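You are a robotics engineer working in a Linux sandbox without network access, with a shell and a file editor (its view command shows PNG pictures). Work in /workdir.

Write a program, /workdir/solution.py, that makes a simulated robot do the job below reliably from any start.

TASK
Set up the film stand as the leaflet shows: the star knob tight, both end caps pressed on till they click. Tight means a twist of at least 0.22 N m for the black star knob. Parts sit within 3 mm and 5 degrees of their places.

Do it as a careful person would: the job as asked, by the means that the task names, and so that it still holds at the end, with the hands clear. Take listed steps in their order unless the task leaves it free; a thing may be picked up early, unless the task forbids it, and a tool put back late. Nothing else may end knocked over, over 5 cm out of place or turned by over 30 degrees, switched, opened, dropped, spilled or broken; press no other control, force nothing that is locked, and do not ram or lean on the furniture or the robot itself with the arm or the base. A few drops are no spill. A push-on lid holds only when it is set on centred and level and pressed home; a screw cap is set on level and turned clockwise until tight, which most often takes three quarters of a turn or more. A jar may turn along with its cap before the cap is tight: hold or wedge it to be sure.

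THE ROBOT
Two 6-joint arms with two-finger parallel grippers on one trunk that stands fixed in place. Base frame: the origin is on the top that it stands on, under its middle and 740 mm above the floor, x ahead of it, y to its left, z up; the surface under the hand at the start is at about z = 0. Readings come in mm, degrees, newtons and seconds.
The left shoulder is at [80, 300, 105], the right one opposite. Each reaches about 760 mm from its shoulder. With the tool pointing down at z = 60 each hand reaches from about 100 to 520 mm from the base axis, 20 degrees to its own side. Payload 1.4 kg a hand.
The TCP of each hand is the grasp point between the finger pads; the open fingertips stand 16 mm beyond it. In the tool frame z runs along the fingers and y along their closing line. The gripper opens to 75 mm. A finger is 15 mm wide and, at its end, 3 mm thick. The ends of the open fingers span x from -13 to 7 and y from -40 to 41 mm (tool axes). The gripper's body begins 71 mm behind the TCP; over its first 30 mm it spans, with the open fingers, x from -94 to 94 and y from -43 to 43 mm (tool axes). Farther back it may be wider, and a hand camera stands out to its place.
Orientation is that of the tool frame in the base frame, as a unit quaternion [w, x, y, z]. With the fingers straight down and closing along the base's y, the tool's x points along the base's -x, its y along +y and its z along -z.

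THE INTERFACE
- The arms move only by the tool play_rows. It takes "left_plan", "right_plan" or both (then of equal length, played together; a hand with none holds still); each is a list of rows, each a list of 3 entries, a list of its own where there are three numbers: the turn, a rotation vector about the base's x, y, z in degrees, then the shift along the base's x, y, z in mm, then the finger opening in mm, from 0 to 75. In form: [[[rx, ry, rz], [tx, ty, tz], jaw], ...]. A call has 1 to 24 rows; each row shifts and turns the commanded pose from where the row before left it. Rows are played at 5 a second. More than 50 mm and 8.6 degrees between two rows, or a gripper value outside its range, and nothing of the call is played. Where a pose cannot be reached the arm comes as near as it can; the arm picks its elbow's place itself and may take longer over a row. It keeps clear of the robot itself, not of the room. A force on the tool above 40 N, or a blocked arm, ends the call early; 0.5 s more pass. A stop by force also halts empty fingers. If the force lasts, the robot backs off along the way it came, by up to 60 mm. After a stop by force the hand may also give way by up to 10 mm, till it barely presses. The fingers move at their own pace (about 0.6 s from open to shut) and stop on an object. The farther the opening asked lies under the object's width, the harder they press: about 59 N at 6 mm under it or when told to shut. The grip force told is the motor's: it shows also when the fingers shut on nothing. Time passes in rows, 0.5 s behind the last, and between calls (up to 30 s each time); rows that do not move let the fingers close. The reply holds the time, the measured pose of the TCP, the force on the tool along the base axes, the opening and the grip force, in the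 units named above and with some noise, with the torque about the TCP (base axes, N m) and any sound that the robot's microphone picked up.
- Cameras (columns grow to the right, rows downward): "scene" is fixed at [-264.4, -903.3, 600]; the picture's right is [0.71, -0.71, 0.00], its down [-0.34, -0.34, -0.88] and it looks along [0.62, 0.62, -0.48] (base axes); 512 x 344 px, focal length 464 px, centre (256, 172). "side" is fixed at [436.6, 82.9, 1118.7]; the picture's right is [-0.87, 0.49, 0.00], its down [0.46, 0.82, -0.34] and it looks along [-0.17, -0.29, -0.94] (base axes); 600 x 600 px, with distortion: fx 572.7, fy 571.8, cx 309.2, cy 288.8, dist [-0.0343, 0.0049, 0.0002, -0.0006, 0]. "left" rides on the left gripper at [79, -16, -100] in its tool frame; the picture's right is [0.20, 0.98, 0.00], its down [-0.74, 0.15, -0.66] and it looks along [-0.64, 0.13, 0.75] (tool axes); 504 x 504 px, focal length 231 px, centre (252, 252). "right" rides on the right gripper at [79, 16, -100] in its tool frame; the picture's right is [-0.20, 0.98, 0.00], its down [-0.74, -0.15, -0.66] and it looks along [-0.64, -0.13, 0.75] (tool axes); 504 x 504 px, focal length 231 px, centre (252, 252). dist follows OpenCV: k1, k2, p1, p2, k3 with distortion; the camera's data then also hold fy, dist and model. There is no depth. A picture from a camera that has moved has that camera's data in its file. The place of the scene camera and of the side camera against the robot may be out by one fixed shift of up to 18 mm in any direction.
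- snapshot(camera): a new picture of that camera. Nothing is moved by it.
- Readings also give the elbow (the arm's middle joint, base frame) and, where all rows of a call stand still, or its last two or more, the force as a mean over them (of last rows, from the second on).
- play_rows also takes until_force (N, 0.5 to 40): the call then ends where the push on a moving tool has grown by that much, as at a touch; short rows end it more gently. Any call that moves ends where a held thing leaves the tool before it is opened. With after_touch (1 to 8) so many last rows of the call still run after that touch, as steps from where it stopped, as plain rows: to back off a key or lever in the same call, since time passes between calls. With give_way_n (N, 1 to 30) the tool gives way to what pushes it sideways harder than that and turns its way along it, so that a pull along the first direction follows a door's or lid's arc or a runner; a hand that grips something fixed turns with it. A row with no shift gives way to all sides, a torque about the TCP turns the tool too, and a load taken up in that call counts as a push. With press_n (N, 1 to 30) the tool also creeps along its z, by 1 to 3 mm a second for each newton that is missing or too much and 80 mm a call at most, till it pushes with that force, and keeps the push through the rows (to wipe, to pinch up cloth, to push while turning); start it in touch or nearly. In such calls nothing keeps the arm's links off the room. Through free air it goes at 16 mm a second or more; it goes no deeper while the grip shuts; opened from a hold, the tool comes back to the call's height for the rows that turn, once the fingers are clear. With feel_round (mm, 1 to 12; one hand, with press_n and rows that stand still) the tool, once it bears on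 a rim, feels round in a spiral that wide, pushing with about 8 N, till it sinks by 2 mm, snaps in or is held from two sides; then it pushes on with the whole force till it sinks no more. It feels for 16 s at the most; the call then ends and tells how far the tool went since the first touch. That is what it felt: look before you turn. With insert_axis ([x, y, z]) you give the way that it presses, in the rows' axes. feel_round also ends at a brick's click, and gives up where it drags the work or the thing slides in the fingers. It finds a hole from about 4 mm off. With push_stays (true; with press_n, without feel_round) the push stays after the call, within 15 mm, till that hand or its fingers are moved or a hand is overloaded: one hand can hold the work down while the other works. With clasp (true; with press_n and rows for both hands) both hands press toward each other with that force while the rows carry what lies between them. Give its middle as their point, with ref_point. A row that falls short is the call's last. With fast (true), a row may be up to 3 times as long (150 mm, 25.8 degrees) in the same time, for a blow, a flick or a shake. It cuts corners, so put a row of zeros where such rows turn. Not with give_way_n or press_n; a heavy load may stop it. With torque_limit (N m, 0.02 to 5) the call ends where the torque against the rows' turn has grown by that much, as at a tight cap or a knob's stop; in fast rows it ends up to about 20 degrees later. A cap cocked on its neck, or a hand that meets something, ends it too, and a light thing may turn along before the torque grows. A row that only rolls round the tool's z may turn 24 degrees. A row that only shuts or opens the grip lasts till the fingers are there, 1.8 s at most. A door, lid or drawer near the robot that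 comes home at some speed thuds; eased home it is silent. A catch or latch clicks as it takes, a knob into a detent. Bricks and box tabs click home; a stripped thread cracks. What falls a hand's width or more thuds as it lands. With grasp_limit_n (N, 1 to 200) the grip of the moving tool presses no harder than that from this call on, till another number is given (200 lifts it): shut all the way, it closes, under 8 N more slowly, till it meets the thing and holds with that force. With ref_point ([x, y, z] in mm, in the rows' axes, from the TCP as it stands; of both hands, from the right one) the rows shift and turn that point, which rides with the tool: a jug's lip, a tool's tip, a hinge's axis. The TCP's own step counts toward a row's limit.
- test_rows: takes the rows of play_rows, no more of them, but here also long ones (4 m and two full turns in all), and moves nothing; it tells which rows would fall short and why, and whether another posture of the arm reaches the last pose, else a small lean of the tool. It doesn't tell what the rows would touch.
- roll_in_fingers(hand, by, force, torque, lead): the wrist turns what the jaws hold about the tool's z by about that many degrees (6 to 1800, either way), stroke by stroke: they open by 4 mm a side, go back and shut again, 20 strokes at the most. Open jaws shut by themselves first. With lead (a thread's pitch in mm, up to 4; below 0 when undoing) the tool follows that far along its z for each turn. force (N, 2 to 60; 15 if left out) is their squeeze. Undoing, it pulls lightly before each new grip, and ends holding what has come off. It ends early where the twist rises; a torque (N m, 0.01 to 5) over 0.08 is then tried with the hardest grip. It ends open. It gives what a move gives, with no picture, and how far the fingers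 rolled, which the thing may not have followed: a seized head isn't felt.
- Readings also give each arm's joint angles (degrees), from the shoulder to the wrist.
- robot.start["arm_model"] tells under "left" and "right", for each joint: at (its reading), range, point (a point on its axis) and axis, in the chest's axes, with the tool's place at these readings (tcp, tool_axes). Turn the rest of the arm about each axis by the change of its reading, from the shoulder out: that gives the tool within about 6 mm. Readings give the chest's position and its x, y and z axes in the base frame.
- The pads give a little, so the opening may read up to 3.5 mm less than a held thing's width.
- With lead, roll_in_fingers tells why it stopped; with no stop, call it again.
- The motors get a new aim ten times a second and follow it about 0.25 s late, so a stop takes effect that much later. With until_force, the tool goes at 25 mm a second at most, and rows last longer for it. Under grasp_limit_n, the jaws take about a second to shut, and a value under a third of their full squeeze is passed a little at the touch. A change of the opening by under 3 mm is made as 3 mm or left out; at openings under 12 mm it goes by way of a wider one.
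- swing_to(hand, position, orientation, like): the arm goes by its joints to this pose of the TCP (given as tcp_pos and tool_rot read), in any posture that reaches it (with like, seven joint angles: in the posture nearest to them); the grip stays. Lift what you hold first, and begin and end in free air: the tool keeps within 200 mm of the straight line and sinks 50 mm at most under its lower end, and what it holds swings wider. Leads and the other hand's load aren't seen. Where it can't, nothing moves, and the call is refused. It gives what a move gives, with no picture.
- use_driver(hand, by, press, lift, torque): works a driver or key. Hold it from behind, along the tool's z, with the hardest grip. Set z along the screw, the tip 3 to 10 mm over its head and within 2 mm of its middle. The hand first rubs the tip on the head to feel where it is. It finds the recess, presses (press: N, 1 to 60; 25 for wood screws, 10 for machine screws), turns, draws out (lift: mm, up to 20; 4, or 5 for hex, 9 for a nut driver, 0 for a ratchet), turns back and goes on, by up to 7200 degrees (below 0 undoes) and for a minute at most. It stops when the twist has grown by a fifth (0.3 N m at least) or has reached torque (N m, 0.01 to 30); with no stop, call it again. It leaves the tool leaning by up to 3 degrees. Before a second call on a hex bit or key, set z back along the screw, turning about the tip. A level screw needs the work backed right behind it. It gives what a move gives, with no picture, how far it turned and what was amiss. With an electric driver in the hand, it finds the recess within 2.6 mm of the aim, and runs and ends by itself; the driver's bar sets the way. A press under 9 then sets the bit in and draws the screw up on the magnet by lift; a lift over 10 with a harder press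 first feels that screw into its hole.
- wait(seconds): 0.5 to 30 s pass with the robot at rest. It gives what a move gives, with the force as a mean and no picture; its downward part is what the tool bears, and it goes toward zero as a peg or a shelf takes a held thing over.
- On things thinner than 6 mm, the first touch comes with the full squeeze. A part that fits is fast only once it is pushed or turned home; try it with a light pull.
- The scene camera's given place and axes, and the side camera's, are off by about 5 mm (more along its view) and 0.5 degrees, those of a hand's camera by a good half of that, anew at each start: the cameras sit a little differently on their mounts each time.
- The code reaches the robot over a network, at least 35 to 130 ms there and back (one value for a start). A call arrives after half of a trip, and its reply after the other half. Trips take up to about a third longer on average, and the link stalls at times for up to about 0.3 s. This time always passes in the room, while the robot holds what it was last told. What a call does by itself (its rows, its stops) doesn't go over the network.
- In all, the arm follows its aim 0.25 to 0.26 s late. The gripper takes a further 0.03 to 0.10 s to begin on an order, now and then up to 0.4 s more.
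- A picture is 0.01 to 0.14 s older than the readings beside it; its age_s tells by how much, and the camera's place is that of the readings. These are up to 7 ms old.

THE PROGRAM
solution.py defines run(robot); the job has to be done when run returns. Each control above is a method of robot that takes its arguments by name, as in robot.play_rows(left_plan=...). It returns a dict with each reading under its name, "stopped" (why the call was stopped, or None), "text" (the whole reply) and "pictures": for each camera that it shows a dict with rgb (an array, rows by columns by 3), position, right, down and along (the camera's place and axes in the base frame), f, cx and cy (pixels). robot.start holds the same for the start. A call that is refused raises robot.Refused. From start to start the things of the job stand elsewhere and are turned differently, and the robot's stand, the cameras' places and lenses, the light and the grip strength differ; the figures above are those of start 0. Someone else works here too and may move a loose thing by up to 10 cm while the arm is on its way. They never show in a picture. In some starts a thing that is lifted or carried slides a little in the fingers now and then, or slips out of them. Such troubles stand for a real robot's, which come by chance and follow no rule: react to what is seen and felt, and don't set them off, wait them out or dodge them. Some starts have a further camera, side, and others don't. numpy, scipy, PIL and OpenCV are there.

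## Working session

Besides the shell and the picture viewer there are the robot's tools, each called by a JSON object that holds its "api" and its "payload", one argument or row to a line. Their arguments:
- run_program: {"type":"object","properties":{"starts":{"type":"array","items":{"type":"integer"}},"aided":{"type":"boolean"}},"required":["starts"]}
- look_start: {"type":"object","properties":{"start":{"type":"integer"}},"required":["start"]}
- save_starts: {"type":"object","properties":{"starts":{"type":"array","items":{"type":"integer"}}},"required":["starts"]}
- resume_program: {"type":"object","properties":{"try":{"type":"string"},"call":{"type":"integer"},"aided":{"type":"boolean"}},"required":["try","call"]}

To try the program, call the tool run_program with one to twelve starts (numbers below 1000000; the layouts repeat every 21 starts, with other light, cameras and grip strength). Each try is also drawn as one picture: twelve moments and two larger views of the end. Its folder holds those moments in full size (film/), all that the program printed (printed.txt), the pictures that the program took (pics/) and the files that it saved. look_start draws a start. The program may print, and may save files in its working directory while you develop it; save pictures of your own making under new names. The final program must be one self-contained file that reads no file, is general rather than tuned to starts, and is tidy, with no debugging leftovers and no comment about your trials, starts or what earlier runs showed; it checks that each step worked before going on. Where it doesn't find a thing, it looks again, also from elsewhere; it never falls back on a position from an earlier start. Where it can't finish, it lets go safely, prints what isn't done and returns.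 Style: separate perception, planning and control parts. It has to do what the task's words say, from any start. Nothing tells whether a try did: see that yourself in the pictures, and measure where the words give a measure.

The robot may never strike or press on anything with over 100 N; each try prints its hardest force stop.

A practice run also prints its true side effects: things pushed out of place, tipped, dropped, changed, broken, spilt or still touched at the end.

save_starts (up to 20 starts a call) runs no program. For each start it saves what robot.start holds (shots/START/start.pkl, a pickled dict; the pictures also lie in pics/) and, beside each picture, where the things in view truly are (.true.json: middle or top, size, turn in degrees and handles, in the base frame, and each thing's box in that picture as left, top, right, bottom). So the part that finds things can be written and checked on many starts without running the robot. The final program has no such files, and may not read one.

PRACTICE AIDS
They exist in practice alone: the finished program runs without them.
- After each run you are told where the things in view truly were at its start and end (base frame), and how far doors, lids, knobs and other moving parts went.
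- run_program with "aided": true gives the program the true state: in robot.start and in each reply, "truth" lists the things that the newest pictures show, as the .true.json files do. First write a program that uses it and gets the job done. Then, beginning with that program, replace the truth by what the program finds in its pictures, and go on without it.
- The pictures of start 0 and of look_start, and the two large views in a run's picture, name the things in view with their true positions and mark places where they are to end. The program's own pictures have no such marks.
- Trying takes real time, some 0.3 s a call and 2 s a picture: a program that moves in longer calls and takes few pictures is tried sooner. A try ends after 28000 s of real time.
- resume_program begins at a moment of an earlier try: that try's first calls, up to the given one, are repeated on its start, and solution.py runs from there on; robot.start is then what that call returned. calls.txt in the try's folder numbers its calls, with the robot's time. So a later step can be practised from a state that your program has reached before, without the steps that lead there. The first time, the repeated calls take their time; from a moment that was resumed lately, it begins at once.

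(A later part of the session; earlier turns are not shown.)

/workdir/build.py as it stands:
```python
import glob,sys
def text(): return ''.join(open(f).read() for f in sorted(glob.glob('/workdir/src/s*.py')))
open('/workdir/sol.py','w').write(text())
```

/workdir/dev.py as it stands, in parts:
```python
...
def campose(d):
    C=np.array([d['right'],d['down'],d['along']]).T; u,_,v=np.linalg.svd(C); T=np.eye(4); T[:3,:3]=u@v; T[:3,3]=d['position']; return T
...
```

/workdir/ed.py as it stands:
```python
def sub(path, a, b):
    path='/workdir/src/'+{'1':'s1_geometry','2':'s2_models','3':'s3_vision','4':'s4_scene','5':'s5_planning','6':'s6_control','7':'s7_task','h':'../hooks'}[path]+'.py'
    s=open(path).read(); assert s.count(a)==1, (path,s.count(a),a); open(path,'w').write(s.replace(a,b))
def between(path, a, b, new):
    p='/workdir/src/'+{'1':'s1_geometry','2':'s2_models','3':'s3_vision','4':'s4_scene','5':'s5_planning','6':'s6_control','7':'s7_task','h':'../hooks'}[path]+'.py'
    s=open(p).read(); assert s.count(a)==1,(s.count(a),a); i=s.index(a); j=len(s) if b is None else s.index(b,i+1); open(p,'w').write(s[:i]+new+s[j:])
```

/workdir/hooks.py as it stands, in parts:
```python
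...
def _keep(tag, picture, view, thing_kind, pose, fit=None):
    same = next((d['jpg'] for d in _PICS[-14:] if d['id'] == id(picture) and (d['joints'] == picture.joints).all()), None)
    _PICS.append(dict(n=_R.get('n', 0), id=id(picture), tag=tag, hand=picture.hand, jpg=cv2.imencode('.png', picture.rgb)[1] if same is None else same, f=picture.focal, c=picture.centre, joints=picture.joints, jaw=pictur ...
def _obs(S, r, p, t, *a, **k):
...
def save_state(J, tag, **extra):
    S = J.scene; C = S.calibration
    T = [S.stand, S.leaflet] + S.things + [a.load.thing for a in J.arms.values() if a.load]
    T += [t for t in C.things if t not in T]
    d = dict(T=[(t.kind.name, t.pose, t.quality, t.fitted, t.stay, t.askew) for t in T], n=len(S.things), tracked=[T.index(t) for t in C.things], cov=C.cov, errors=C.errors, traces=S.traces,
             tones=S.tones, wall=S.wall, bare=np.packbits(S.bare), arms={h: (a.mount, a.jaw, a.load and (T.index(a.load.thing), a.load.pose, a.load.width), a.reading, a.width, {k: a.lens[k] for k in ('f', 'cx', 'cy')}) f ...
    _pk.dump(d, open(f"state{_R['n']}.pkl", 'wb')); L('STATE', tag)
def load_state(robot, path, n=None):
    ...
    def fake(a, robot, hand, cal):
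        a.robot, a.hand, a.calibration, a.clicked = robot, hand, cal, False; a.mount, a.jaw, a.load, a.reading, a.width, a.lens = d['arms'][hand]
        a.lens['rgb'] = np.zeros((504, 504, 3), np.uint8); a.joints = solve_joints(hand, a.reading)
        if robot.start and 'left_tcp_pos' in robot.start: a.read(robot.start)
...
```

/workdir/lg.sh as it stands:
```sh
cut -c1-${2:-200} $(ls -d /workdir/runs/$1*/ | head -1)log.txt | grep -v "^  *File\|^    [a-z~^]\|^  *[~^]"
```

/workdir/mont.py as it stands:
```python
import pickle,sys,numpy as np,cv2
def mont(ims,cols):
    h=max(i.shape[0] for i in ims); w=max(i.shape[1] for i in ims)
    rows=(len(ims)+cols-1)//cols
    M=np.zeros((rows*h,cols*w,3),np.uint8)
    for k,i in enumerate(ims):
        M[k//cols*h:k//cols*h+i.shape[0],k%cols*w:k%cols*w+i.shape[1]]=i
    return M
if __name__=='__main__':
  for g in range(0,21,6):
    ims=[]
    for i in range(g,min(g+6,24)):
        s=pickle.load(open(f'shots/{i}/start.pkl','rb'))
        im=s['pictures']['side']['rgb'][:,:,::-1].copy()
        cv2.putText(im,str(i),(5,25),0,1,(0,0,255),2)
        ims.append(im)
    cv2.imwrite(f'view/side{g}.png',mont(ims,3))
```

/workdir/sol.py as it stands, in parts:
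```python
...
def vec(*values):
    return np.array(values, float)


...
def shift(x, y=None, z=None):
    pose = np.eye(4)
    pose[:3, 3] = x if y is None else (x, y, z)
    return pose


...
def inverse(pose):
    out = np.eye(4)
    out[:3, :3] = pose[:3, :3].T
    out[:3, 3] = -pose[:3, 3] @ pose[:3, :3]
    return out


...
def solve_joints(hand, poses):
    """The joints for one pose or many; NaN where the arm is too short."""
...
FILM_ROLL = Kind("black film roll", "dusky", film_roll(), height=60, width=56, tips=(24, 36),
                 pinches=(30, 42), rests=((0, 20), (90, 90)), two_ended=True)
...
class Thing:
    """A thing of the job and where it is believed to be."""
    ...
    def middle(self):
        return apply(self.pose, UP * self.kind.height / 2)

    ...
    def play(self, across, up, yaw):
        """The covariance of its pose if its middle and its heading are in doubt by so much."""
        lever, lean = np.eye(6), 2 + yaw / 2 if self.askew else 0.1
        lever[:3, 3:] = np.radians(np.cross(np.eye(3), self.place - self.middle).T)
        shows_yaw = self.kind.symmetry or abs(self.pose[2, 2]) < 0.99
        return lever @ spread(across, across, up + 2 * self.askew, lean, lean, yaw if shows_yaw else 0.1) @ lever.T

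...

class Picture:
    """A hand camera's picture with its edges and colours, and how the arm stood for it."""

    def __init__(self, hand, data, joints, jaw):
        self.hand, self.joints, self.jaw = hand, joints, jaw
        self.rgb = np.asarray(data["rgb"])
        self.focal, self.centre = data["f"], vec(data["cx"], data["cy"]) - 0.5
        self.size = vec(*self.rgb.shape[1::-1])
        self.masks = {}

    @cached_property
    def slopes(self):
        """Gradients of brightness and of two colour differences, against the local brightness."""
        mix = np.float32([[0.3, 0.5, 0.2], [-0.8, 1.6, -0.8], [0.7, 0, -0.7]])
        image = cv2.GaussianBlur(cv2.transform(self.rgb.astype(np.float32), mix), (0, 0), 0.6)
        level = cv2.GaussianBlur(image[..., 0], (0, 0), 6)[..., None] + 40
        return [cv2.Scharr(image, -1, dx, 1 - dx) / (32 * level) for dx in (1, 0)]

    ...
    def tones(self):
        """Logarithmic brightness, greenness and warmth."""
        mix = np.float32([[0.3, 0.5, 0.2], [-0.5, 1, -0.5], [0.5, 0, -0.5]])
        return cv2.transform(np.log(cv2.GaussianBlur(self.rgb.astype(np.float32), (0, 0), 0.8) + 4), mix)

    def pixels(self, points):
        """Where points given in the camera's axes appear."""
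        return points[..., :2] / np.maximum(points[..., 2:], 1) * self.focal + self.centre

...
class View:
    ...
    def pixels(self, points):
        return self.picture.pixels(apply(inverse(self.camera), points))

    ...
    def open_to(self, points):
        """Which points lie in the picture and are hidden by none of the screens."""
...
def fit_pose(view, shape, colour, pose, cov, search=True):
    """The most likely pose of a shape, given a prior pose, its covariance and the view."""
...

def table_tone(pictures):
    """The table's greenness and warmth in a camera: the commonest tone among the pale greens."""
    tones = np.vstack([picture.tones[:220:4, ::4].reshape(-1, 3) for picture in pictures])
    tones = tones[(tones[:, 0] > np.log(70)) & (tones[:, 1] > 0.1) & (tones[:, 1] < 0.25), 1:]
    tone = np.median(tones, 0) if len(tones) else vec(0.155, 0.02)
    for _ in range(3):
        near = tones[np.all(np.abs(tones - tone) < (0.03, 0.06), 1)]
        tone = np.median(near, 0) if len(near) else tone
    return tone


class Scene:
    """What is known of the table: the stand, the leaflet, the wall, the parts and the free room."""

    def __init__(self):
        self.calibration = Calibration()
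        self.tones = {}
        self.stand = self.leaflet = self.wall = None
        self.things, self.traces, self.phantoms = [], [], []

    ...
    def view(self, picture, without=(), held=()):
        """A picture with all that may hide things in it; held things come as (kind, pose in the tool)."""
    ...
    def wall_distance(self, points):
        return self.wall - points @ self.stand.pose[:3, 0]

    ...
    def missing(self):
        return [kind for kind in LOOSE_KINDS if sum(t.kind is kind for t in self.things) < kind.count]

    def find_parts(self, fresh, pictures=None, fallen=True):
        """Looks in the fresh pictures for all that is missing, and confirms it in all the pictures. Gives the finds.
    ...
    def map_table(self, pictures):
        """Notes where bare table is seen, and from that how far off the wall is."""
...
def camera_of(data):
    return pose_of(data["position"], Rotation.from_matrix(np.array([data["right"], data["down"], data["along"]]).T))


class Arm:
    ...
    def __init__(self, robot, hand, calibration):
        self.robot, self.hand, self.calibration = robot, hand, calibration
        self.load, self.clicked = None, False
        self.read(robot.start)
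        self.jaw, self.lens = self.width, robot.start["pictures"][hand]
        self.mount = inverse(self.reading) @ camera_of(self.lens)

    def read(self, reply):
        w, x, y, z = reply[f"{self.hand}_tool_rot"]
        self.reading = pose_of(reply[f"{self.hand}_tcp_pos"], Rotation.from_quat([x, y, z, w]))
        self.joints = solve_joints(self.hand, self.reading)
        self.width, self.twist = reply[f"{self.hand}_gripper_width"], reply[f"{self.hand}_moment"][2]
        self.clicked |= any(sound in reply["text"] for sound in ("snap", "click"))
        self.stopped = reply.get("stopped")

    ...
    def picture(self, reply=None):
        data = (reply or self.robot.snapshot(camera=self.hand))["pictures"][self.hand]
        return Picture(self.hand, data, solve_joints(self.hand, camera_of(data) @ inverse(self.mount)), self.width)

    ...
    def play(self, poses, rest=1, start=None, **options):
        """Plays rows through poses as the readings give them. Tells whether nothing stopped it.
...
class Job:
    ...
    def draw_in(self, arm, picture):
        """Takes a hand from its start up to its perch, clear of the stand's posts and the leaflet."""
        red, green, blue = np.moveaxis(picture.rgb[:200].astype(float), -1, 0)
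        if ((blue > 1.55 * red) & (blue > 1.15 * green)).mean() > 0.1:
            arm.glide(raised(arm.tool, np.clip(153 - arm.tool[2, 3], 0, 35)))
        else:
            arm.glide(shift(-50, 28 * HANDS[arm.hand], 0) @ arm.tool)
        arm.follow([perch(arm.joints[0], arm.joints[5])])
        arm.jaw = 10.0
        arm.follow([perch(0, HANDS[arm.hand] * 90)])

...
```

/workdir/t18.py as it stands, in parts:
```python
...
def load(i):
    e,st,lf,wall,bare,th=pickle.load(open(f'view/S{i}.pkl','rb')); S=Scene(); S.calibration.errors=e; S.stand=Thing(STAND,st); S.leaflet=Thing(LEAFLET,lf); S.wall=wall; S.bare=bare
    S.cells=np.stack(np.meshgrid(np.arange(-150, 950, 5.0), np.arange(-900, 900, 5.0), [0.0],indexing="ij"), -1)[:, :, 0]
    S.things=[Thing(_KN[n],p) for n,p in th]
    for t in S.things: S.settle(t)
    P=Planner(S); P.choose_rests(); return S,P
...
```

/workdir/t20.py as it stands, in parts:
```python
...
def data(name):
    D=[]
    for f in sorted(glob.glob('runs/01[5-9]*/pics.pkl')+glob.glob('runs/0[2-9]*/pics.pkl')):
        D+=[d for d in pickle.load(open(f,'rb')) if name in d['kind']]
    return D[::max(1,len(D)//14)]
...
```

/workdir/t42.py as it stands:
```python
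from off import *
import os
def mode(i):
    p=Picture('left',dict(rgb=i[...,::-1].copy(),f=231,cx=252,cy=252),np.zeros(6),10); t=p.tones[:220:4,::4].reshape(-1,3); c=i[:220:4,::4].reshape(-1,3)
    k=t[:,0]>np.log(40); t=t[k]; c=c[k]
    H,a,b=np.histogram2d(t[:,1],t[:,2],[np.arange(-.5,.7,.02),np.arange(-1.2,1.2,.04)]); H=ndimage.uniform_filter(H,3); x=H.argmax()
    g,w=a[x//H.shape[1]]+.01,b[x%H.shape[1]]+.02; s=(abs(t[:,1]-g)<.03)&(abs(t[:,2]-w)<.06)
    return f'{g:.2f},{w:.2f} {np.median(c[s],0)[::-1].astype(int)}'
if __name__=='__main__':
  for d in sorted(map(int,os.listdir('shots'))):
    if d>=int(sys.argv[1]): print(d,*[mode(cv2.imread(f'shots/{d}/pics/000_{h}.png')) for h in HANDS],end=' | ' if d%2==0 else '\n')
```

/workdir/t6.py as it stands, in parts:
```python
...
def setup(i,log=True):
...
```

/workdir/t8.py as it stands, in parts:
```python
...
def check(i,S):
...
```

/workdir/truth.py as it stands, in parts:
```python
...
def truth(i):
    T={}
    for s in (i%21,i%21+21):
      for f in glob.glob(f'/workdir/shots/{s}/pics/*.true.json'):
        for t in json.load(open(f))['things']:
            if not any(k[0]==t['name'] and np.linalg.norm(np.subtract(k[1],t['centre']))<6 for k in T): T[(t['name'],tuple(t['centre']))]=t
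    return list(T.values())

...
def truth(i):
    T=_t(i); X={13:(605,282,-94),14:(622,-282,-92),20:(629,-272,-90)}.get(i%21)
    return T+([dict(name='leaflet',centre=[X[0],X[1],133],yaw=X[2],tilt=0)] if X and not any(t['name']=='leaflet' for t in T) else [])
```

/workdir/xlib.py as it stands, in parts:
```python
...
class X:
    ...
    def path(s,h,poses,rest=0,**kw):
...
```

```bash
cd /workdir; for r in 52 56; do echo == $r; bash lg.sh 038_start$r 210 | grep -B4 -A7 "SETB" | grep -v "STATE\|obs film\|^--"; done; cat t6.py
```

```text
== 52
[78 152s] PLAN red core plug [106.38  66.97   0.  ] right tilt 8 cost 6.8 lift 80/115 back 0 skew 0 from 0deg/tool 8
[80 158s] obs red core plug None [106.4  67.   -0. ]
[80 158s] LOSE red core plug [106.38  66.97  -0.  ]
[80 158s] SETBACK the red core plug is not where it was
[81 161s]    r 4 [ 1.  -0.7 40. ] {'until_force': 15} [97.2, 83.3, 116.9] F [-0.5, -0.8, -1.9] M [0.0, -0.01, 0.01] w 71.1 []
[83 165s] look right [ 90.   0.  80.  75.  -0. 107.]
[83 165s] parts 12 [] | red core plug [133.  -3.  15.] a0 q0.83 TRUE [136.0, -4.0, 15.0] a0
[87 176s] look left [-81. -19. 136.  22.   1. -15.]
[90 185s] look right [ 83. -19. 136.  19.  -5.  11.]
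[298 602s] seat 96.0 white guide roller s0.30 sh1.00 n155 [ 0.9 -4.  96.9]
[298 602s] PLAN white guide roller [ 286.02 -202.24   11.  ] right tilt 6 cost 6.5 lift 30/30 back 0 skew 0.0 from 90deg/tool 6 PARK [244.31  24.86  11.  ] at 90deg
[300 634s] obs white guide roller s0.87 sh1.00 [ 283.5 -201.    11.4] [ 283.5 -201.1   11.4]
[300 634s] SETBACK the white guide roller can't be taken as planned
[301 637s]    r 4 [ 0.2 -0.5 40. ] {'until_force': 15} [243.3, -238.3, 112.8] F [-1.2, -0.4, -0.6] M [0.03, -0.01, 0.0] w 39.4 []
[301 637s] PLAN None
[301 637s] LOSE white guide roller [ 283.46 -201.11   11.37]
[301 637s] SETBACK there is no way to bring the white guide roller to its place
[302 669s]    r 4 [ 0.2 -0.5 40. ] {'until_force': 15} [243.4, -239.9, 153.4] F [-0.6, -1.0, -1.8] M [0.01, -0.06, -0.03] w 39.4 []
[305 676s] look left [-72.  19.  61.  70.   0.  60.]
[305 676s] parts 11 ['white guide roller']
[307 684s] look left [ -72.   20.   60.   70.    0. -108.]
[307 684s] parts 12 [] | white guide roller [ 451. -422.   11.] a90 q0.54 TRUE [378.0, -237.0, 50.0] a0
== 56
[52 71s] PLAN cork brake disc [439.86  46.83   0.  ] right tilt 24 cost 8.8 lift 85/125 back 0 skew 0 from 0deg/tool 24
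[54 104s] obs cork brake disc None [439.9  46.8   0. ]
[54 104s] LOSE cork brake disc [439.86  46.83   0.  ]
[54 104s] SETBACK the cork brake disc is not where it was
[55 106s]    r 5 [ 1.   0.4 40.2] {'until_force': 15} [438.3, 46.7, 109.5] F [-0.6, -0.7, -0.5] M [0.04, -0.02, 0.03] w 75.0 []
[57 110s] look right [  36.   20.   61.   69.    0. -108.]
[57 110s] parts 12 [] | cork brake disc [450.  -8.   5.] a0 q0.83 TRUE [449.0, -11.0, 5.0] a0
[60 117s] look left [-39.  29.  88.  28.   1. -19.]
[63 123s] look right [39. 22. 98. 20. -1. 16.]
[369 641s] obs tie bar s0.82 sh1.00 [ 527.4 -664.4    0. ] [ 527.9 -664.2    0.3]
[370 643s]    r 7 [ 12.1  -9.6 -21.7] {'until_force': 12} [523.7, -662.1, 22.8] F [-4.2, 3.7, -0.5] M [0.0, -0.05, 0.02] w 41.8 []
[371 644s] grip 22.7
[373 646s] load tie bar s0.77 sh0.74 shift [-7.9 -0.3  5.7  0.2 -0.7 -1. ] at [ 120.03 -389.8    43.52]
[373 646s] SETBACK the tie bar has slid in the fingers
[374 649s]    r 5 [ 0.5  0.1 40.1] {'until_force': 15} [486.6, -633.8, 112.1] F [-3.9, 2.0, -2.6] M [-0.03, -0.02, 0.01] w 22.7 []
[375 649s] load tie bar s0.69 sh0.73 shift [ 0.1  0.  -0.2  0.1  0.2  0.1] at [ 121.55 -390.91   88.46]
[378 660s] load tie bar s0.83 sh0.73 shift [-0.2 -0.1  0.1  0.5 -0.1  0. ] at [-115.91  273.77   29.62]
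[380 663s]    r 4 [ 1.2  1.3 -9.9] {'until_force': 8} [264.5, 11.9, 21.2] F [-0.3, -1.0, 1.8] M [0.0, 0.03, 0.0] w 22.7 []
[382 665s] PLAN tie bar [250.2   20.53   0.  ] right tilt 8 cost 2.9 lift 32/32 back 0 skew 0 from 0deg/tool 8
[384 669s] obs tie bar s0.80 sh1.00 [252.   19.3  -1. ] [252.1  19.2  -0.9]
from dev import *
def setup(i,log=True):
    P=survey(i); S=Scene(); t=time.time()
    for h in HANDS: S.tones[h]=table_tone([p for p in P if p.hand==h])
    ok=[S.calibrate_on_fingers(p) for p in P[:2]]; P=P[2:]
    n=[0]; o=S.observe
    def ob(*a,**k):
        r=o(*a,**k); n.append((a[0].hand[0] if r else '-')); return r
    S.observe=ob
    a=S.find_stand(P); S.observe=o; t1=time.time(); b=S.find_leaflet(P)
    L=[t for t in truth(i) if t['name']=='leaflet'][0]
    if log: print(i,ok,''.join(n[1:]),S.stand.place[:2].round(),round(heading(S.stand.pose[:,0]),1),b and (S.leaflet.place[:2]-L['centre'][:2]).round(),b and round(heading(S.leaflet.pose[:,0])-L['yaw'],1),b and apply(inverse(S.stand.pose),S.leaflet.place)[:2].round(),S.tones['left'],f'{t1-t:.1f} {time.time()-t1:.1f}',flush=True)
    return S,P
if __name__=='__main__':
    for i in map(int,sys.argv[1:]): setup(i)
```

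```bash
cd /workdir; bash lg.sh 038_start52 230 | awk -F'[][ ]' '$2>=305 && $2<=385' | grep -v "STATE\|obs film\|until_force\|load\|sunk" | head -60; cat dev.py
```

```text
[305 676s] look left [-72.  19.  61.  70.   0.  60.]
[305 676s] parts 11 ['white guide roller']
[307 684s] look left [ -72.   20.   60.   70.    0. -108.]
[307 684s] parts 12 [] | white guide roller [ 451. -422.   11.] a90 q0.54 TRUE [378.0, -237.0, 50.0] a0
[310 694s] look right [-15.   2. 120.  15.  -2.  16.]
[312 698s] look right [-24.   2. 124.  12.   3. -55.]
[312 698s] parts 11 ['white guide roller']
[314 704s] look right [   0.   -1.   81.   74.    0. -108.]
[314 704s] parts 12 [] | white guide roller [ 256. -230.   11.] a90 q0.61 TRUE [257.0, -227.0, 11.0] a90
[317 716s] look left [-75.  35.  78.  25.   2. -54.]
[320 726s] look right [ 43. -51. 153.  37. -15.  40.]
[320 726s] parts 12 [] | white guide roller [ 258. -227.   11.] a90 q0.76 TRUE [257.0, -227.0, 11.0] a90
[320 726s] PLAN white guide roller [ 284.29 -200.4    11.  ] right tilt 42 cost 11.5 lift 30/30 back 0 skew 0.0 from 90deg/tool 42 PARK [244.31  24.86  11.  ] at 90deg
[322 758s] obs white guide roller s0.84 sh1.00 [ 232.7 -254.    11.8] [ 232.8 -253.9   11.7]
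[324 760s] obs white guide roller s0.87 sh1.00 [ 232.6 -254.5   12. ] [ 232.6 -254.2   11.9]
[326 763s] grip 20.2
[337 784s] look left [-64. -21. 139.  21.   1. -15.]
[340 792s] look right [ 71.  -4. 125.  15.  -3.  13.]
[340 792s] parts 12 [] | white guide roller [209.  39.  11.] a90 q0.80 TRUE [210.0, 39.0, 11.0] a90
[340 792s] PLAN white guide roller [224.88  73.3   11.  ] left tilt 53 cost 13.5 lift 30/30 back 0 skew 0 from 90deg/tool 37 PARK [210. -40.   0.] at 0deg
[343 806s] obs white guide roller s0.92 sh1.00 [194.2   5.   11.5] [194.2   5.   11.4]
[345 808s] obs white guide roller s0.91 sh1.00 [192.8   6.8  10.4] [192.1   6.6  10.8]
[347 810s] grip 20.6
[356 826s] PLAN white guide roller [211.77 -43.38   0.  ] right tilt 16 cost 2.7 lift 107/107 back 0 skew 0 from 0deg/tool 16
[359 835s] obs white guide roller s0.90 sh1.00 [217.7 -43.8   0.3] [217.7 -44.1   0.3]
[361 837s] obs white guide roller s0.89 sh1.00 [218.2 -43.6   0.1] [218.  -43.8   0.1]
[363 840s] grip 20.6
[378 862s] seat 0 white guide roller s0.98 sh0.80 n81 [-0.1 -0.1  0. ]
[378 862s] seat 96.0 white guide roller s0.15 sh1.00 n158 [  0.5  -0.6 105.8]
[378 862s] PLAN tie bar [ 464.52 -433.48    0.  ] right tilt 8 cost 2.4 lift 32/32 back 0 skew 0 from 0deg/tool 8
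[380 865s] obs tie bar s0.81 sh1.00 [ 463.2 -431.9    0.5] [ 463.1 -431.8    0.4]
[382 867s] obs tie bar s0.89 sh1.00 [ 463.3 -431.7    0.6] [ 463.2 -431.7    0.5]
[384 870s] grip 23.0
import build,pickle,glob,sys,time
from sol import *
from kin import q2R
from mont import mont
from truth import truth
np.set_printoptions(suppress=True,precision=2,linewidth=200)
def campose(d):
    C=np.array([d['right'],d['down'],d['along']]).T; u,_,v=np.linalg.svd(C); T=np.eye(4); T[:3,:3]=u@v; T[:3,3]=d['position']; return T
def toolpose(r,h):
    W=np.eye(4); W[:3,:3]=q2R(r[h+'_tool_rot']); W[:3,3]=r[h+'_tcp_pos']; return W
def loadlog(f):
    log=pickle.load(open(f,'rb')); st=log[0][1]; M={h:inverse(toolpose(st,h))@campose(st['pictures'][h]) for h in HANDS}; out=[]; last=st
    for tag,r,_ in log:
        if 'left_tcp_pos' in r: last=r
        for h in HANDS:
            if h in r.get('pictures',{}):
                d=r['pictures'][h]; out.append(Picture(h,d,solve_joints(h,campose(d)@inverse(M[h])),last[h+'_gripper_width']))
    return out
def survey(i): return loadlog(glob.glob(f'/workdir/runs/01[01]_start{i}/log.pkl')[0])
def draw(view,shape,pose,k=4,pad=14,size=None,im=None):
    o=Outline(view,shape,pose,most=300)
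    if len(o.pixels)==0: return np.zeros((50,50,3),np.uint8)
    lo=np.maximum(o.pixels.min(0)-pad,0).astype(int); hi=np.minimum(o.pixels.max(0)+pad,503).astype(int)
    if size: k=size/max(hi-lo)
    c=cv2.resize(view.picture.rgb[lo[1]:hi[1],lo[0]:hi[0],::-1],None,fx=k,fy=k,interpolation=cv2.INTER_CUBIC)
    for p,ou in zip(o.pixels,o.outer): cv2.circle(c,tuple((((p-lo+.5)*k-.5)*16).astype(int).tolist()),14,(255,0,255) if ou else (255,255,0),-1,cv2.LINE_AA,4)
    return c
```

```bash
cd /workdir
cat > e4.py <<'E'
from ed import *
sub('3','''class Picture:
    """A hand camera's picture with its edges and colours, and how the arm stood for it."""

    def __init__(self, hand, data, joints, jaw):
        self.hand, self.joints, self.jaw = hand, joints, jaw
        self.rgb = np.asarray(data["rgb"])
''','''def colour_cast(rgb):
    """A hand camera's colour cast, judged by the body of the gripper, which it always has in view."""
    cast = (np.asarray(rgb)[410:490, 200:300].mean((0, 1)) + 8) / (36, 38, 33)
    return cast / cast.prod() ** (1 / 3)


def balanced(rgb, cast):
    """A picture without its colour cast. A clipped channel is at least as bright as the darkest of the others."""
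    image = np.maximum((rgb + 8.0) / cast - 8, 0)
    least = np.where(rgb > 245, image.max(-1, keepdims=True), image).min(-1, keepdims=True)
    return np.maximum(image, least).astype(np.float32)


class Picture:
    """A hand camera's picture with its edges and colours, and how the arm stood for it."""

    def __init__(self, hand, data, joints, jaw, cast=1.0):
        self.hand, self.joints, self.jaw = hand, joints, jaw
        self.raw, self.cast = np.asarray(data["rgb"]), cast
''')
sub('3','''        self.size = vec(*self.rgb.shape[1::-1])
        self.masks = {}
''','''        self.size = vec(*self.raw.shape[1::-1])
        self.masks = {}

    @cached_property
    def rgb(self):
        return balanced(self.raw, self.cast)
''')
sub('3','cv2.transform(self.rgb.astype(np.float32), mix)','cv2.transform(self.rgb, mix)')
sub('3','cv2.GaussianBlur(self.rgb.astype(np.float32), (0, 0), 0.8)','cv2.GaussianBlur(self.rgb, (0, 0), 0.8)')
between('4','def table_tone','class Scene','''def table_tone(pictures):
    """The table's greenness and warmth in a camera: the commonest tone among the pale greens."""
    tones = np.vstack([picture.tones[:220:4, ::4].reshape(-1, 3) for picture in pictures])
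    tones = tones[tones[:, 0] > np.log(70), 1:]
    counts, greens, warms = np.histogram2d(*tones.T, [np.arange(0.08, 0.33, 0.01), np.arange(-0.25, 0.3, 0.02)])
    row, column = np.unravel_index(ndimage.uniform_filter(counts, 5, mode="constant").argmax(), counts.shape)
    tone = vec(greens[row], warms[column])
    for _ in range(3):
        near = tones[np.all(np.abs(tones - tone) < (0.03, 0.06), 1)]
        tone = np.median(near, 0) if len(near) else tone
    return tone


''')
sub('6','''        self.mount = inverse(self.reading) @ camera_of(self.lens)
''','''        self.mount, self.cast = inverse(self.reading) @ camera_of(self.lens), colour_cast(self.lens["rgb"])
''')
sub('6','''        return Picture(self.hand, data, solve_joints(self.hand, camera_of(data) @ inverse(self.mount)), self.width)''',
'''        joints = solve_joints(self.hand, camera_of(data) @ inverse(self.mount))
        return Picture(self.hand, data, joints, self.width, self.cast)''')
sub('7','np.moveaxis(picture.rgb[:200].astype(float), -1, 0)','np.moveaxis(picture.rgb[:200], -1, 0)')
sub('h',"cv2.imencode('.png', picture.rgb)[1]","cv2.imencode('.png', picture.rgb.clip(0, 255).round().astype(np.uint8))[1]")
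sub('h',"tones=S.tones,","casts={h: a.cast for h, a in J.arms.items()}, tones=S.tones,")
sub('h',"a.lens['rgb'] =","a.cast = d.get('casts', {}).get(hand, 1.0); a.lens['rgb'] =")
E
cat ed.py; python e4.py; python - <<'E'
import re
s=open('/workdir/dev.py').read()
s=s.replace("last[h+'_gripper_width']))","last[h+'_gripper_width'],colour_cast(st['pictures'][h]['rgb'])))")
s=s.replace("def survey(i): return loadlog","""def fromrun(run,upto=52):
    import json,os
    d=glob.glob(f'/workdir/runs/{run}/')[0]; st=pickle.load(open(sorted(glob.glob(d+'state*.pkl'))[0],'rb')); out=[]; cast={}
    for f in sorted(glob.glob(d+'pics/*_[lr][ei]*.png')):
        n,h=os.path.basename(f)[:-4].split('_')
        if int(n)>upto: break
        x=json.load(open(f[:-3]+'json')); x['rgb']=cv2.imread(f)[...,::-1].copy(); cast.setdefault(h,colour_cast(x['rgb']))
        out.append(Picture(h,x,solve_joints(h,campose(x)@inverse(st['arms'][h][0])),10 if int(n) else 75,cast[h]))
    return out
def survey(i):
    if i>20: return fromrun(f'0[3-9]?_start{i}')
    return loadlog""")
open('/workdir/dev.py','w').write(s)
E
cat truth.py; cat > t44.py <<'E'
from t8 import *
import t8,t6,truth as T
t8.truth=t6.truth=lambda i:T.truth(i%21)
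for i in map(int,sys.argv[1:]):
    S,P=setup(i); t=time.time(); S.map_table(P); S.find_parts(P,fallen=False); m=S.missing(); print(i,S.tones,check(i,S),f'{time.time()-t:.0f}s',flush=True)
    cv2.imwrite('view/a.png',mont([cv2.resize(p.rgb[...,::-1].clip(0,255).astype(np.uint8),(360,360)) for p in P if p.hand=='left'][:8],4))
E
python -W ignore t44.py 65
```

```text
def sub(path, a, b):
    path='/workdir/src/'+{'1':'s1_geometry','2':'s2_models','3':'s3_vision','4':'s4_scene','5':'s5_planning','6':'s6_control','7':'s7_task','h':'../hooks'}[path]+'.py'
    s=open(path).read(); assert s.count(a)==1, (path,s.count(a),a); open(path,'w').write(s.replace(a,b))
def between(path, a, b, new):
    p='/workdir/src/'+{'1':'s1_geometry','2':'s2_models','3':'s3_vision','4':'s4_scene','5':'s5_planning','6':'s6_control','7':'s7_task','h':'../hooks'}[path]+'.py'
    s=open(p).read(); assert s.count(a)==1,(s.count(a),a); i=s.index(a); j=len(s) if b is None else s.index(b,i+1); open(p,'w').write(s[:i]+new+s[j:])
import json,glob,numpy as np
def truth(i):
    T={}
    for s in (i%21,i%21+21):
      for f in glob.glob(f'/workdir/shots/{s}/pics/*.true.json'):
        for t in json.load(open(f))['things']:
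            if not any(k[0]==t['name'] and np.linalg.norm(np.subtract(k[1],t['centre']))<6 for k in T): T[(t['name'],tuple(t['centre']))]=t
    return list(T.values())

_t=truth
def truth(i):
    T=_t(i); X={13:(605,282,-94),14:(622,-282,-92),20:(629,-272,-90)}.get(i%21)
    return T+([dict(name='leaflet',centre=[X[0],X[1],133],yaw=X[2],tilt=0)] if X and not any(t['name']=='leaflet' for t in T) else [])
65 [True, True] rlllllllrllrrl [364. 126.] -44.8 None None None [0.09 0.  ] 2.4 1.0
65 {'left': array([0.09, 0.  ], dtype=float32), 'right': array([0.2 , 0.03], dtype=float32)} MISS-roll[669.0, 431.0] MISS-ring[481.0, 558.0] roller:0.62,dz-0 | err [ 0.  2. -0.] max 3 28s
```

View /workdir/view/a.png

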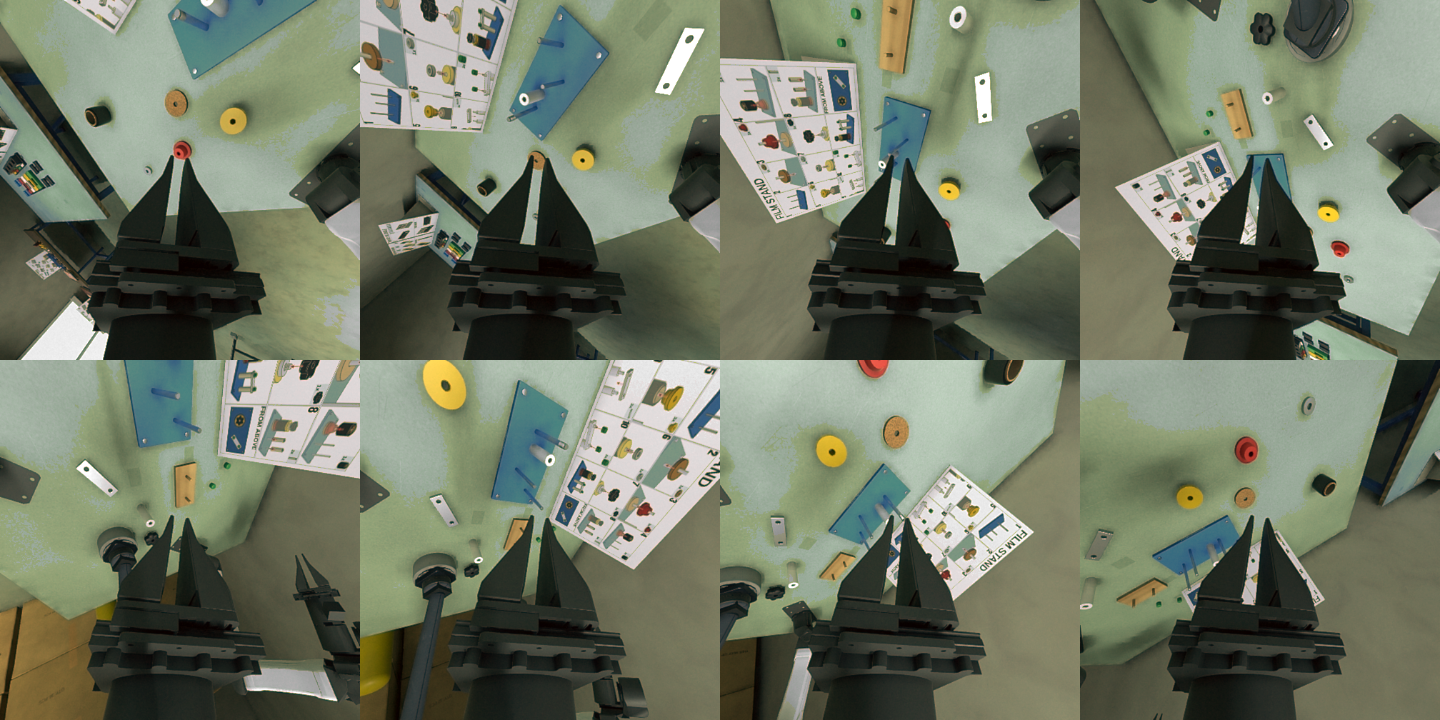

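```bash
cd /workdir; cat > t45.py <<'E'
from dev import *
P=[p for p in survey(65) if p.hand=='left']
print(P[0].cast)
X=np.vstack([cv2.GaussianBlur(p.raw,(0,0),1.5)[:230:2,::2].reshape(-1,3) for p in (P[0],P[1],P[7])]).astype(float)
for r in range(10,130,6):
    k=(abs(X[:,0]-r)<2)
    if k.sum()>30:
        H,a,b=np.histogram2d(X[k,1],X[k,2],[np.arange(0,260,4)-.5]*2); o=np.argsort(-H.ravel())[:3]
        print(r,k.sum(),[(int(a[x//64]+2),int(b[x%64]+2),int(H.ravel()[x])) for x in o])
E
python -W ignore t45.py
```

```text
[0.47 1.1  1.92]
10 462 [(45, 69, 77), (45, 65, 59), (41, 61, 59)]
16 492 [(53, 77, 85), (49, 73, 47), (85, 221, 22)]
22 1930 [(109, 253, 664), (113, 253, 369), (105, 253, 301)]
28 1877 [(125, 253, 657), (129, 253, 388), (121, 253, 118)]
34 1906 [(141, 253, 347), (137, 253, 310), (145, 253, 260)]
40 914 [(149, 253, 105), (117, 157, 73), (117, 161, 59)]
46 945 [(133, 181, 96), (117, 169, 76), (129, 177, 71)]
52 1737 [(149, 201, 234), (145, 197, 212), (129, 185, 116)]
58 6054 [(161, 217, 1112), (165, 221, 782), (145, 205, 626)]
64 7577 [(177, 237, 1722), (177, 241, 1457), (181, 241, 1147)]
70 6633 [(189, 253, 2775), (193, 253, 2349), (197, 253, 353)]
76 10056 [(205, 253, 5234), (201, 253, 3710), (209, 253, 692)]
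82 3384 [(217, 253, 1365), (221, 253, 1165), (213, 253, 207)]
88 573 [(229, 253, 194), (233, 253, 70), (209, 253, 27)]
94 517 [(193, 137, 85), (193, 141, 62), (189, 137, 28)]
100 590 [(237, 253, 118), (233, 253, 73), (205, 161, 50)]
106 599 [(249, 253, 347), (245, 253, 127), (253, 253, 50)]
```

```bash
cd /workdir; cat > t46.py <<'E'
from t42 import *
R=[];F=[]
for f in glob.glob('shots/*/pics/000_*.png')+glob.glob('runs/*/pics/000_*.png'):
    i=cv2.imread(f); 
    if i is None: continue
    m=np.log(i.reshape(-1,3).mean(0)); g=cv2.cvtColor(i,cv2.COLOR_BGR2GRAY).astype(np.float32)
    R.append((m[1]-(m[0]+m[2])/2,(m[2]-m[0])/2,m.mean(),(i>250).any(2).mean(),np.median(abs(g-cv2.GaussianBlur(g,(0,0),1))),np.percentile(abs(cv2.Laplacian(cv2.GaussianBlur(g,(0,0),.7),-1)),99.5)/g.mean())); F.append(f)
R=np.array(R); F=np.array(F)
for cam in ('left','right','scene','side'):
    k=np.array([cam in f for f in F]); r=R[k]; print(cam,k.sum(),np.median(r,0),r.min(0),r.max(0))
    z=abs(r-np.median(r,0))/(1.48*np.median(abs(r-np.median(r,0)),0)+.01)
    for j in np.flatnonzero(z.max(1)>5): print('   ',F[k][j],r[j])
E
python -W ignore t46.py
```

```text
left 129 [0.11 0.03 4.58 0.   0.91 0.35] [ 0.06 -0.67  4.26  0.    0.47  0.15] [0.35 0.11 4.73 0.42 1.46 0.88]
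    runs/038_start65/pics/000_left.png [ 0.35 -0.67  4.69  0.42  0.66  0.34]
right 129 [0.12 0.05 4.44 0.   0.76 0.39] [ 0.07 -0.09  4.03  0.    0.43  0.17] [0.17 0.15 4.8  0.01 1.35 0.68]
scene 129 [0.11 0.06 4.54 0.   1.02 0.59] [ 0.07 -0.03  4.27  0.    0.7   0.39] [0.15 0.17 4.85 0.04 1.89 1.55]
    runs/002_start1/pics/000_scene.png [0.11 0.17 4.29 0.01 1.79 1.55]
side 129 [0.12 0.05 4.74 0.   0.88 0.37] [ 0.08 -0.02  4.52  0.    0.54  0.27] [0.18 0.13 5.13 0.07 1.46 0.95]
    shots/1017/pics/000_side.png [0.12 0.07 5.13 0.07 0.85 0.35]
    runs/002_start1/pics/000_side.png [0.1  0.1  4.58 0.01 0.84 0.95]
```

{"api": "save_starts", "payload": {
  "starts": [1031,1052,1073,1094,1115,1136,1157,1178,1199,1220,1241,1262,1283,1304,1325,1346]
}}

```text
shots/1031: start.pkl, pics/000_scene.true.json, pics/000_right.true.json, pics/000_left.true.json, pics/000_side.true.json
shots/1052: start.pkl, pics/000_scene.true.json, pics/000_right.true.json, pics/000_left.true.json, pics/000_side.true.json
shots/1073: start.pkl, pics/000_scene.true.json, pics/000_right.true.json, pics/000_left.true.json, pics/000_side.true.json
shots/1094: start.pkl, pics/000_scene.true.json, pics/000_right.true.json, pics/000_left.true.json, pics/000_side.true.json
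shots/1115: start.pkl, pics/000_scene.true.json, pics/000_right.true.json, pics/000_left.true.json, pics/000_side.true.json
shots/1136: start.pkl, pics/000_scene.true.json, pics/000_right.true.json, pics/000_left.true.json, pics/000_side.true.json
shots/1157: start.pkl, pics/000_scene.true.json, pics/000_right.true.json, pics/000_left.true.json, pics/000_side.true.json
shots/1178: start.pkl, pics/000_scene.true.json, pics/000_right.true.json, pics/000_left.true.json, pics/000_side.true.json
shots/1199: start.pkl, pics/000_scene.true.json, pics/000_right.true.json, pics/000_left.true.json, pics/000_side.true.json
shots/1220: start.pkl, pics/000_scene.true.json, pics/000_right.true.json, pics/000_left.true.json, pics/000_side.true.json
shots/1241: start.pkl, pics/000_scene.true.json, pics/000_right.true.json, pics/000_left.true.json, pics/000_side.true.json
shots/1262: start.pkl, pics/000_scene.true.json, pics/000_right.true.json, pics/000_left.true.json, pics/000_side.true.json
shots/1283: start.pkl, pics/000_scene.true.json, pics/000_right.true.json, pics/000_left.true.json, pics/000_side.true.json
shots/1304: start.pkl, pics/000_scene.true.json, pics/000_right.true.json, pics/000_left.true.json, pics/000_side.true.json
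shots/1325: start.pkl, pics/000_scene.true.json, pics/000_right.true.json, pics/000_left.true.json, pics/000_side.true.json
shots/1346: start.pkl, pics/000_scene.true.json, pics/000_right.true.json, pics/000_left.true.json, pics/000_side.true.json
```

```bash
cd /workdir; python -W ignore t42.py 1020
```

```text
1031 0.13,0.06 [131 142 117] 0.15,0.10 [102 112  91]
1052 0.13,0.02 [126 142 122] 0.17,-0.02 [113 141 126] | 1073 0.15,0.02 [152 172 147] 0.15,0.06 [129 145 120]
1094 0.15,0.02 [120 137 118] 0.15,-0.02 [105 131 119] | 1115 0.15,0.02 [111 127 105] 0.17,0.06 [110 124 100]
1136 0.17,-0.02 [ 94 115 100] 0.17,0.02 [104 121 101] | 1157 0.13,-0.02 [126 145 130] 0.15,0.10 [131 140 113]
1178 0.15,0.02 [130 147 119] 0.15,0.06 [117 131 106] | 1199 0.15,0.02 [114 130 109] 0.15,0.02 [103 117 100]
1220 0.17,-0.02 [132 157 135] 0.15,0.06 [119 132 107] | 1241 0.13,0.02 [127 143 123] 0.15,0.06 [119 134 114]
1262 0.17,-0.06 [135 166 150] 0.15,0.06 [148 166 138] | 1283 0.15,0.02 [148 165 140] 0.15,0.06 [121 137 113]
1304 0.13,0.06 [144 153 125] 0.15,0.06 [ 97 107  86] | 1325 0.13,0.06 [125 135 113] 0.13,0.06 [127 139 116]
1346 0.15,0.02 [126 144 122] 0.15,-0.06 [102 127 116] | 
```

```bash
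cd /workdir; cat > e5.py <<'E'
from ed import *
between('3','def balanced','class Picture','''def balanced(rgb, cast):
    """A picture without its colour cast. Clipped channels are filled in from the others, as for a pale colour."""
    image, clipped = np.maximum((rgb + 8.0) / cast - 8, 1), rgb > 248
    low = np.where(clipped, image.max(-1, keepdims=True), image).min(-1, keepdims=True)
    high = np.where(clipped, low, image).max(-1, keepdims=True)
    return np.maximum(image, clipped * low ** 3 / high ** 2).astype(np.float32)


''')
E
python e5.py;  python -W ignore t44.py 56 71 65
```

```text
56 [True, True] rrrrrrllll- [ 371. -252.] 0.8 None None None [0.2  0.07] 2.7 0.7
56 {'left': array([0.2 , 0.07], dtype=float32), 'right': array([0.19, 0.06], dtype=float32)} MISS-bar[522.0, -667.0] MISS-knob[393.0, -595.0] holder:0.59,dz0 | err [ 0.  1. -0.] max 6 25s
71 [True, True] llllllrllrrllrr [293. 126.] -44.9 None None None [0.2  0.04] 3.0 0.9
71 {'left': array([0.2 , 0.04], dtype=float32), 'right': array([0.16, 0.03], dtype=float32)}  | err [-0.  2. -0.] max 3 22s
65 [True, True] rlllllllrllrrl [364. 126.] -44.8 None None None [0.18 0.09] 2.6 0.9
65 {'left': array([0.18, 0.09], dtype=float32), 'right': array([0.2 , 0.03], dtype=float32)} MISS-roll[669.0, 431.0] | err [ 1.  2. -0.] max 3 26s
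```

View /workdir/view/a.png

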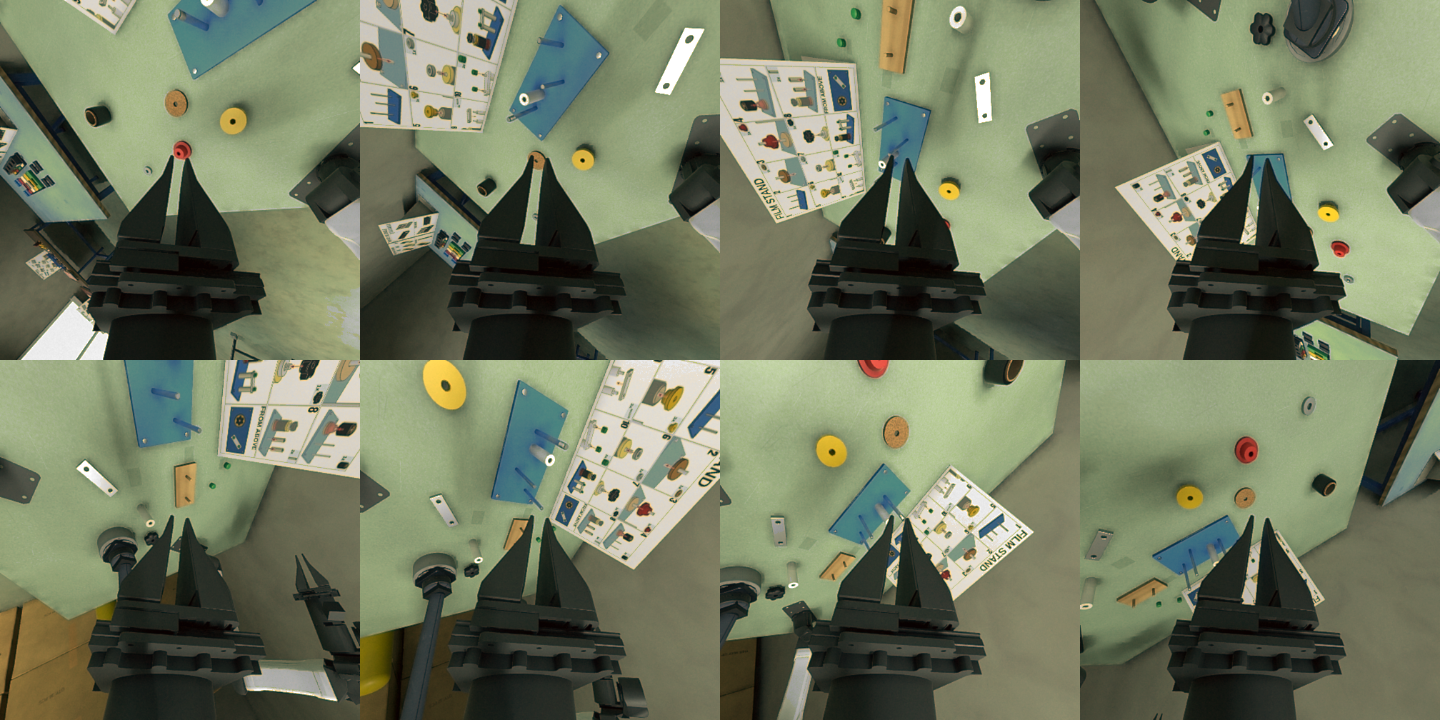

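```bash
cd /workdir; sed -i 's/if int(n)>upto: break/if len(out)==24: break/' dev.py; cat > t45.py <<'E'
from dev import *
C=np.array([colour_cast(cv2.imread(f)[...,::-1]) for f in glob.glob('shots/*/pics/000_[lr][ei]*.png')]); print(np.median(C,0)*(36,38,33),C.std(0))
from t6 import *
import t6,truth as T
t6.truth=lambda i:T.truth(i%21)
S,P=setup(65); S.map_table(P); print(S.wall, S.wall_distance(vec(669,431,0)))
t=Thing(FILM_ROLL,shift(669,431,0))
for p in P:
    v=S.view(p)
    if v.open_to(t.inside).mean()>.5:
        f=fit_pose(v,t.kind.shape,t.kind.colour,t.pose,t.play(6,2,3)); px=v.pixels(t.middle[None]).round().astype(int)[0]
        tn=p.tones[px[1]-3:px[1]+4,px[0]-3:px[0]+4].reshape(-1,3); print(p.hand,px,round(f.support,2),round(f.tint,2),np.median(tn,0)-np.r_[0,v.table_tone],p.raw[px[1],px[0]],p.rgb[px[1],px[0]])
E
python -W ignore t45.py
```

```text
[36.56 36.76 33.6 ] [0.04 0.01 0.04]
65 [True, True] rlllllllrllrrlrr [364. 125.] -45.0 None None None [0.18 0.09] 3.4 1.0
590.5398114413856 421.7858788836245
left [138 161] 0.82 0.32 [ 3.56  0.07 -0.08] [ 9 41 59] [27.96 36.55 26.83]
left [177 261] 0.78 0.28 [ 3.44  0.08 -0.09] [ 6 35 52] [21.61 31.1  23.2 ]
left [396  11] 0.69 0.48 [ 3.71  0.04 -0.08] [14 48 71] [38.54 42.92 33.07]
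right [483  50] 0.67 0.91 [ 3.53  0.01 -0.  ] [32 38 31] [31.41 39.84 30.06]
right [407 217] 0.69 0.85 [ 3.43 -0.    0.01] [23 27 20] [22.54 28.4  19.32]
right [42 94] 0.71 0.91 [ 3.42  0.02 -0.01] [20 26 19] [19.59 27.36 18.35]
right [133 228] 0.82 0.94 [ 3.42 -0.01 -0.01] [28 28 26] [27.47 29.44 25.18]
left [340 176] 0.8 0.3 [ 3.5   0.07 -0.09] [ 9 39 57] [27.96 34.73 25.79]
```

```bash
cd /workdir; cat > e5.py <<'E'
from ed import *
between('3','def colour_cast','class Picture','''LIGHT = np.where(np.arange(1024) > 10, ((np.arange(1024) + 14.0) / 269) ** 2.4, np.arange(1024) / 3295)  # of sRGB levels


def colour_cast(rgb):
    """A hand camera's colour cast, judged by the body of the gripper, which it always has in view."""
    cast = LIGHT[np.asarray(rgb)[410:490, 200:300]].mean((0, 1)) / (1, 1, 0.85)
    return cast / cast.prod() ** (1 / 3)


def balanced(rgb, cast):
    """A picture without its colour cast. Clipped channels are filled in from the others, as for a pale colour."""
    image, clipped = np.interp(LIGHT[rgb] / cast, LIGHT, np.arange(len(LIGHT))) + 0.1, rgb > 248
    low = np.where(clipped, image.max(-1, keepdims=True), image).min(-1, keepdims=True)
    high = np.where(clipped, low, image).max(-1, keepdims=True)
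    return np.maximum(image, clipped * low ** 3 / high ** 2).astype(np.float32)


''')
E
python e5.py; sed -i 's/\*(36,38,33)//' t45.py; python -W ignore t45.py; python -W ignore t44.py 56 65
```

```text
[0.99 1.01 1.  ] [0.08 0.02 0.08]
65 [True, True] rlllllllrllrrlrr [364. 126.] -44.9 None None None [0.15 0.03] 4.0 1.0
587.5631213012433 417.52997630610275
left [137 160] 0.82 0.37 [3.57 0.   0.01] [ 9 40 59] [31.02 34.45 27.83]
left [177 261] 0.8 0.23 [ 3.46  0.02 -0.01] [ 6 35 52] [24.03 29.97 23.83]
left [396  11] 0.66 0.58 [ 3.73 -0.01 -0.02] [14 48 71] [40.8  41.61 34.69]
right [482  51] 0.67 0.91 [ 3.51  0.01 -0.01] [28 33 28] [28.33 33.18 27.79]
right [407 218] 0.69 0.86 [ 3.41 -0.01  0.01] [24 28 23] [24.31 28.17 22.83]
right [42 93] 0.69 0.92 [ 3.41  0.01 -0.01] [21 25 21] [21.29 25.17 20.84]
right [132 228] 0.82 0.94 [ 3.42 -0.01  0.  ] [25 28 23] [25.31 28.17 22.83]
left [340 176] 0.84 0.28 [ 3.52  0.01 -0.01] [ 9 39 57] [31.02 33.55 26.68]
56 [True, True] rrrrrrrrrrllll- [ 370. -253.] 0.6 None None None [0.15 0.07] 3.9 0.9
56 {'left': array([0.15, 0.07], dtype=float32), 'right': array([0.14, 0.06], dtype=float32)} bar:0.50,dz0 | err [ 0.  1. -0.] max 5 29s
65 [True, True] rlllllllrllrrlrr [364. 126.] -44.9 None None None [0.15 0.03] 4.1 1.0
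65 {'left': array([0.15, 0.03], dtype=float32), 'right': array([0.14, 0.03], dtype=float32)} MISS-roll[669.0, 431.0] | err [ 0.  2. -0.] max 3 31s
```

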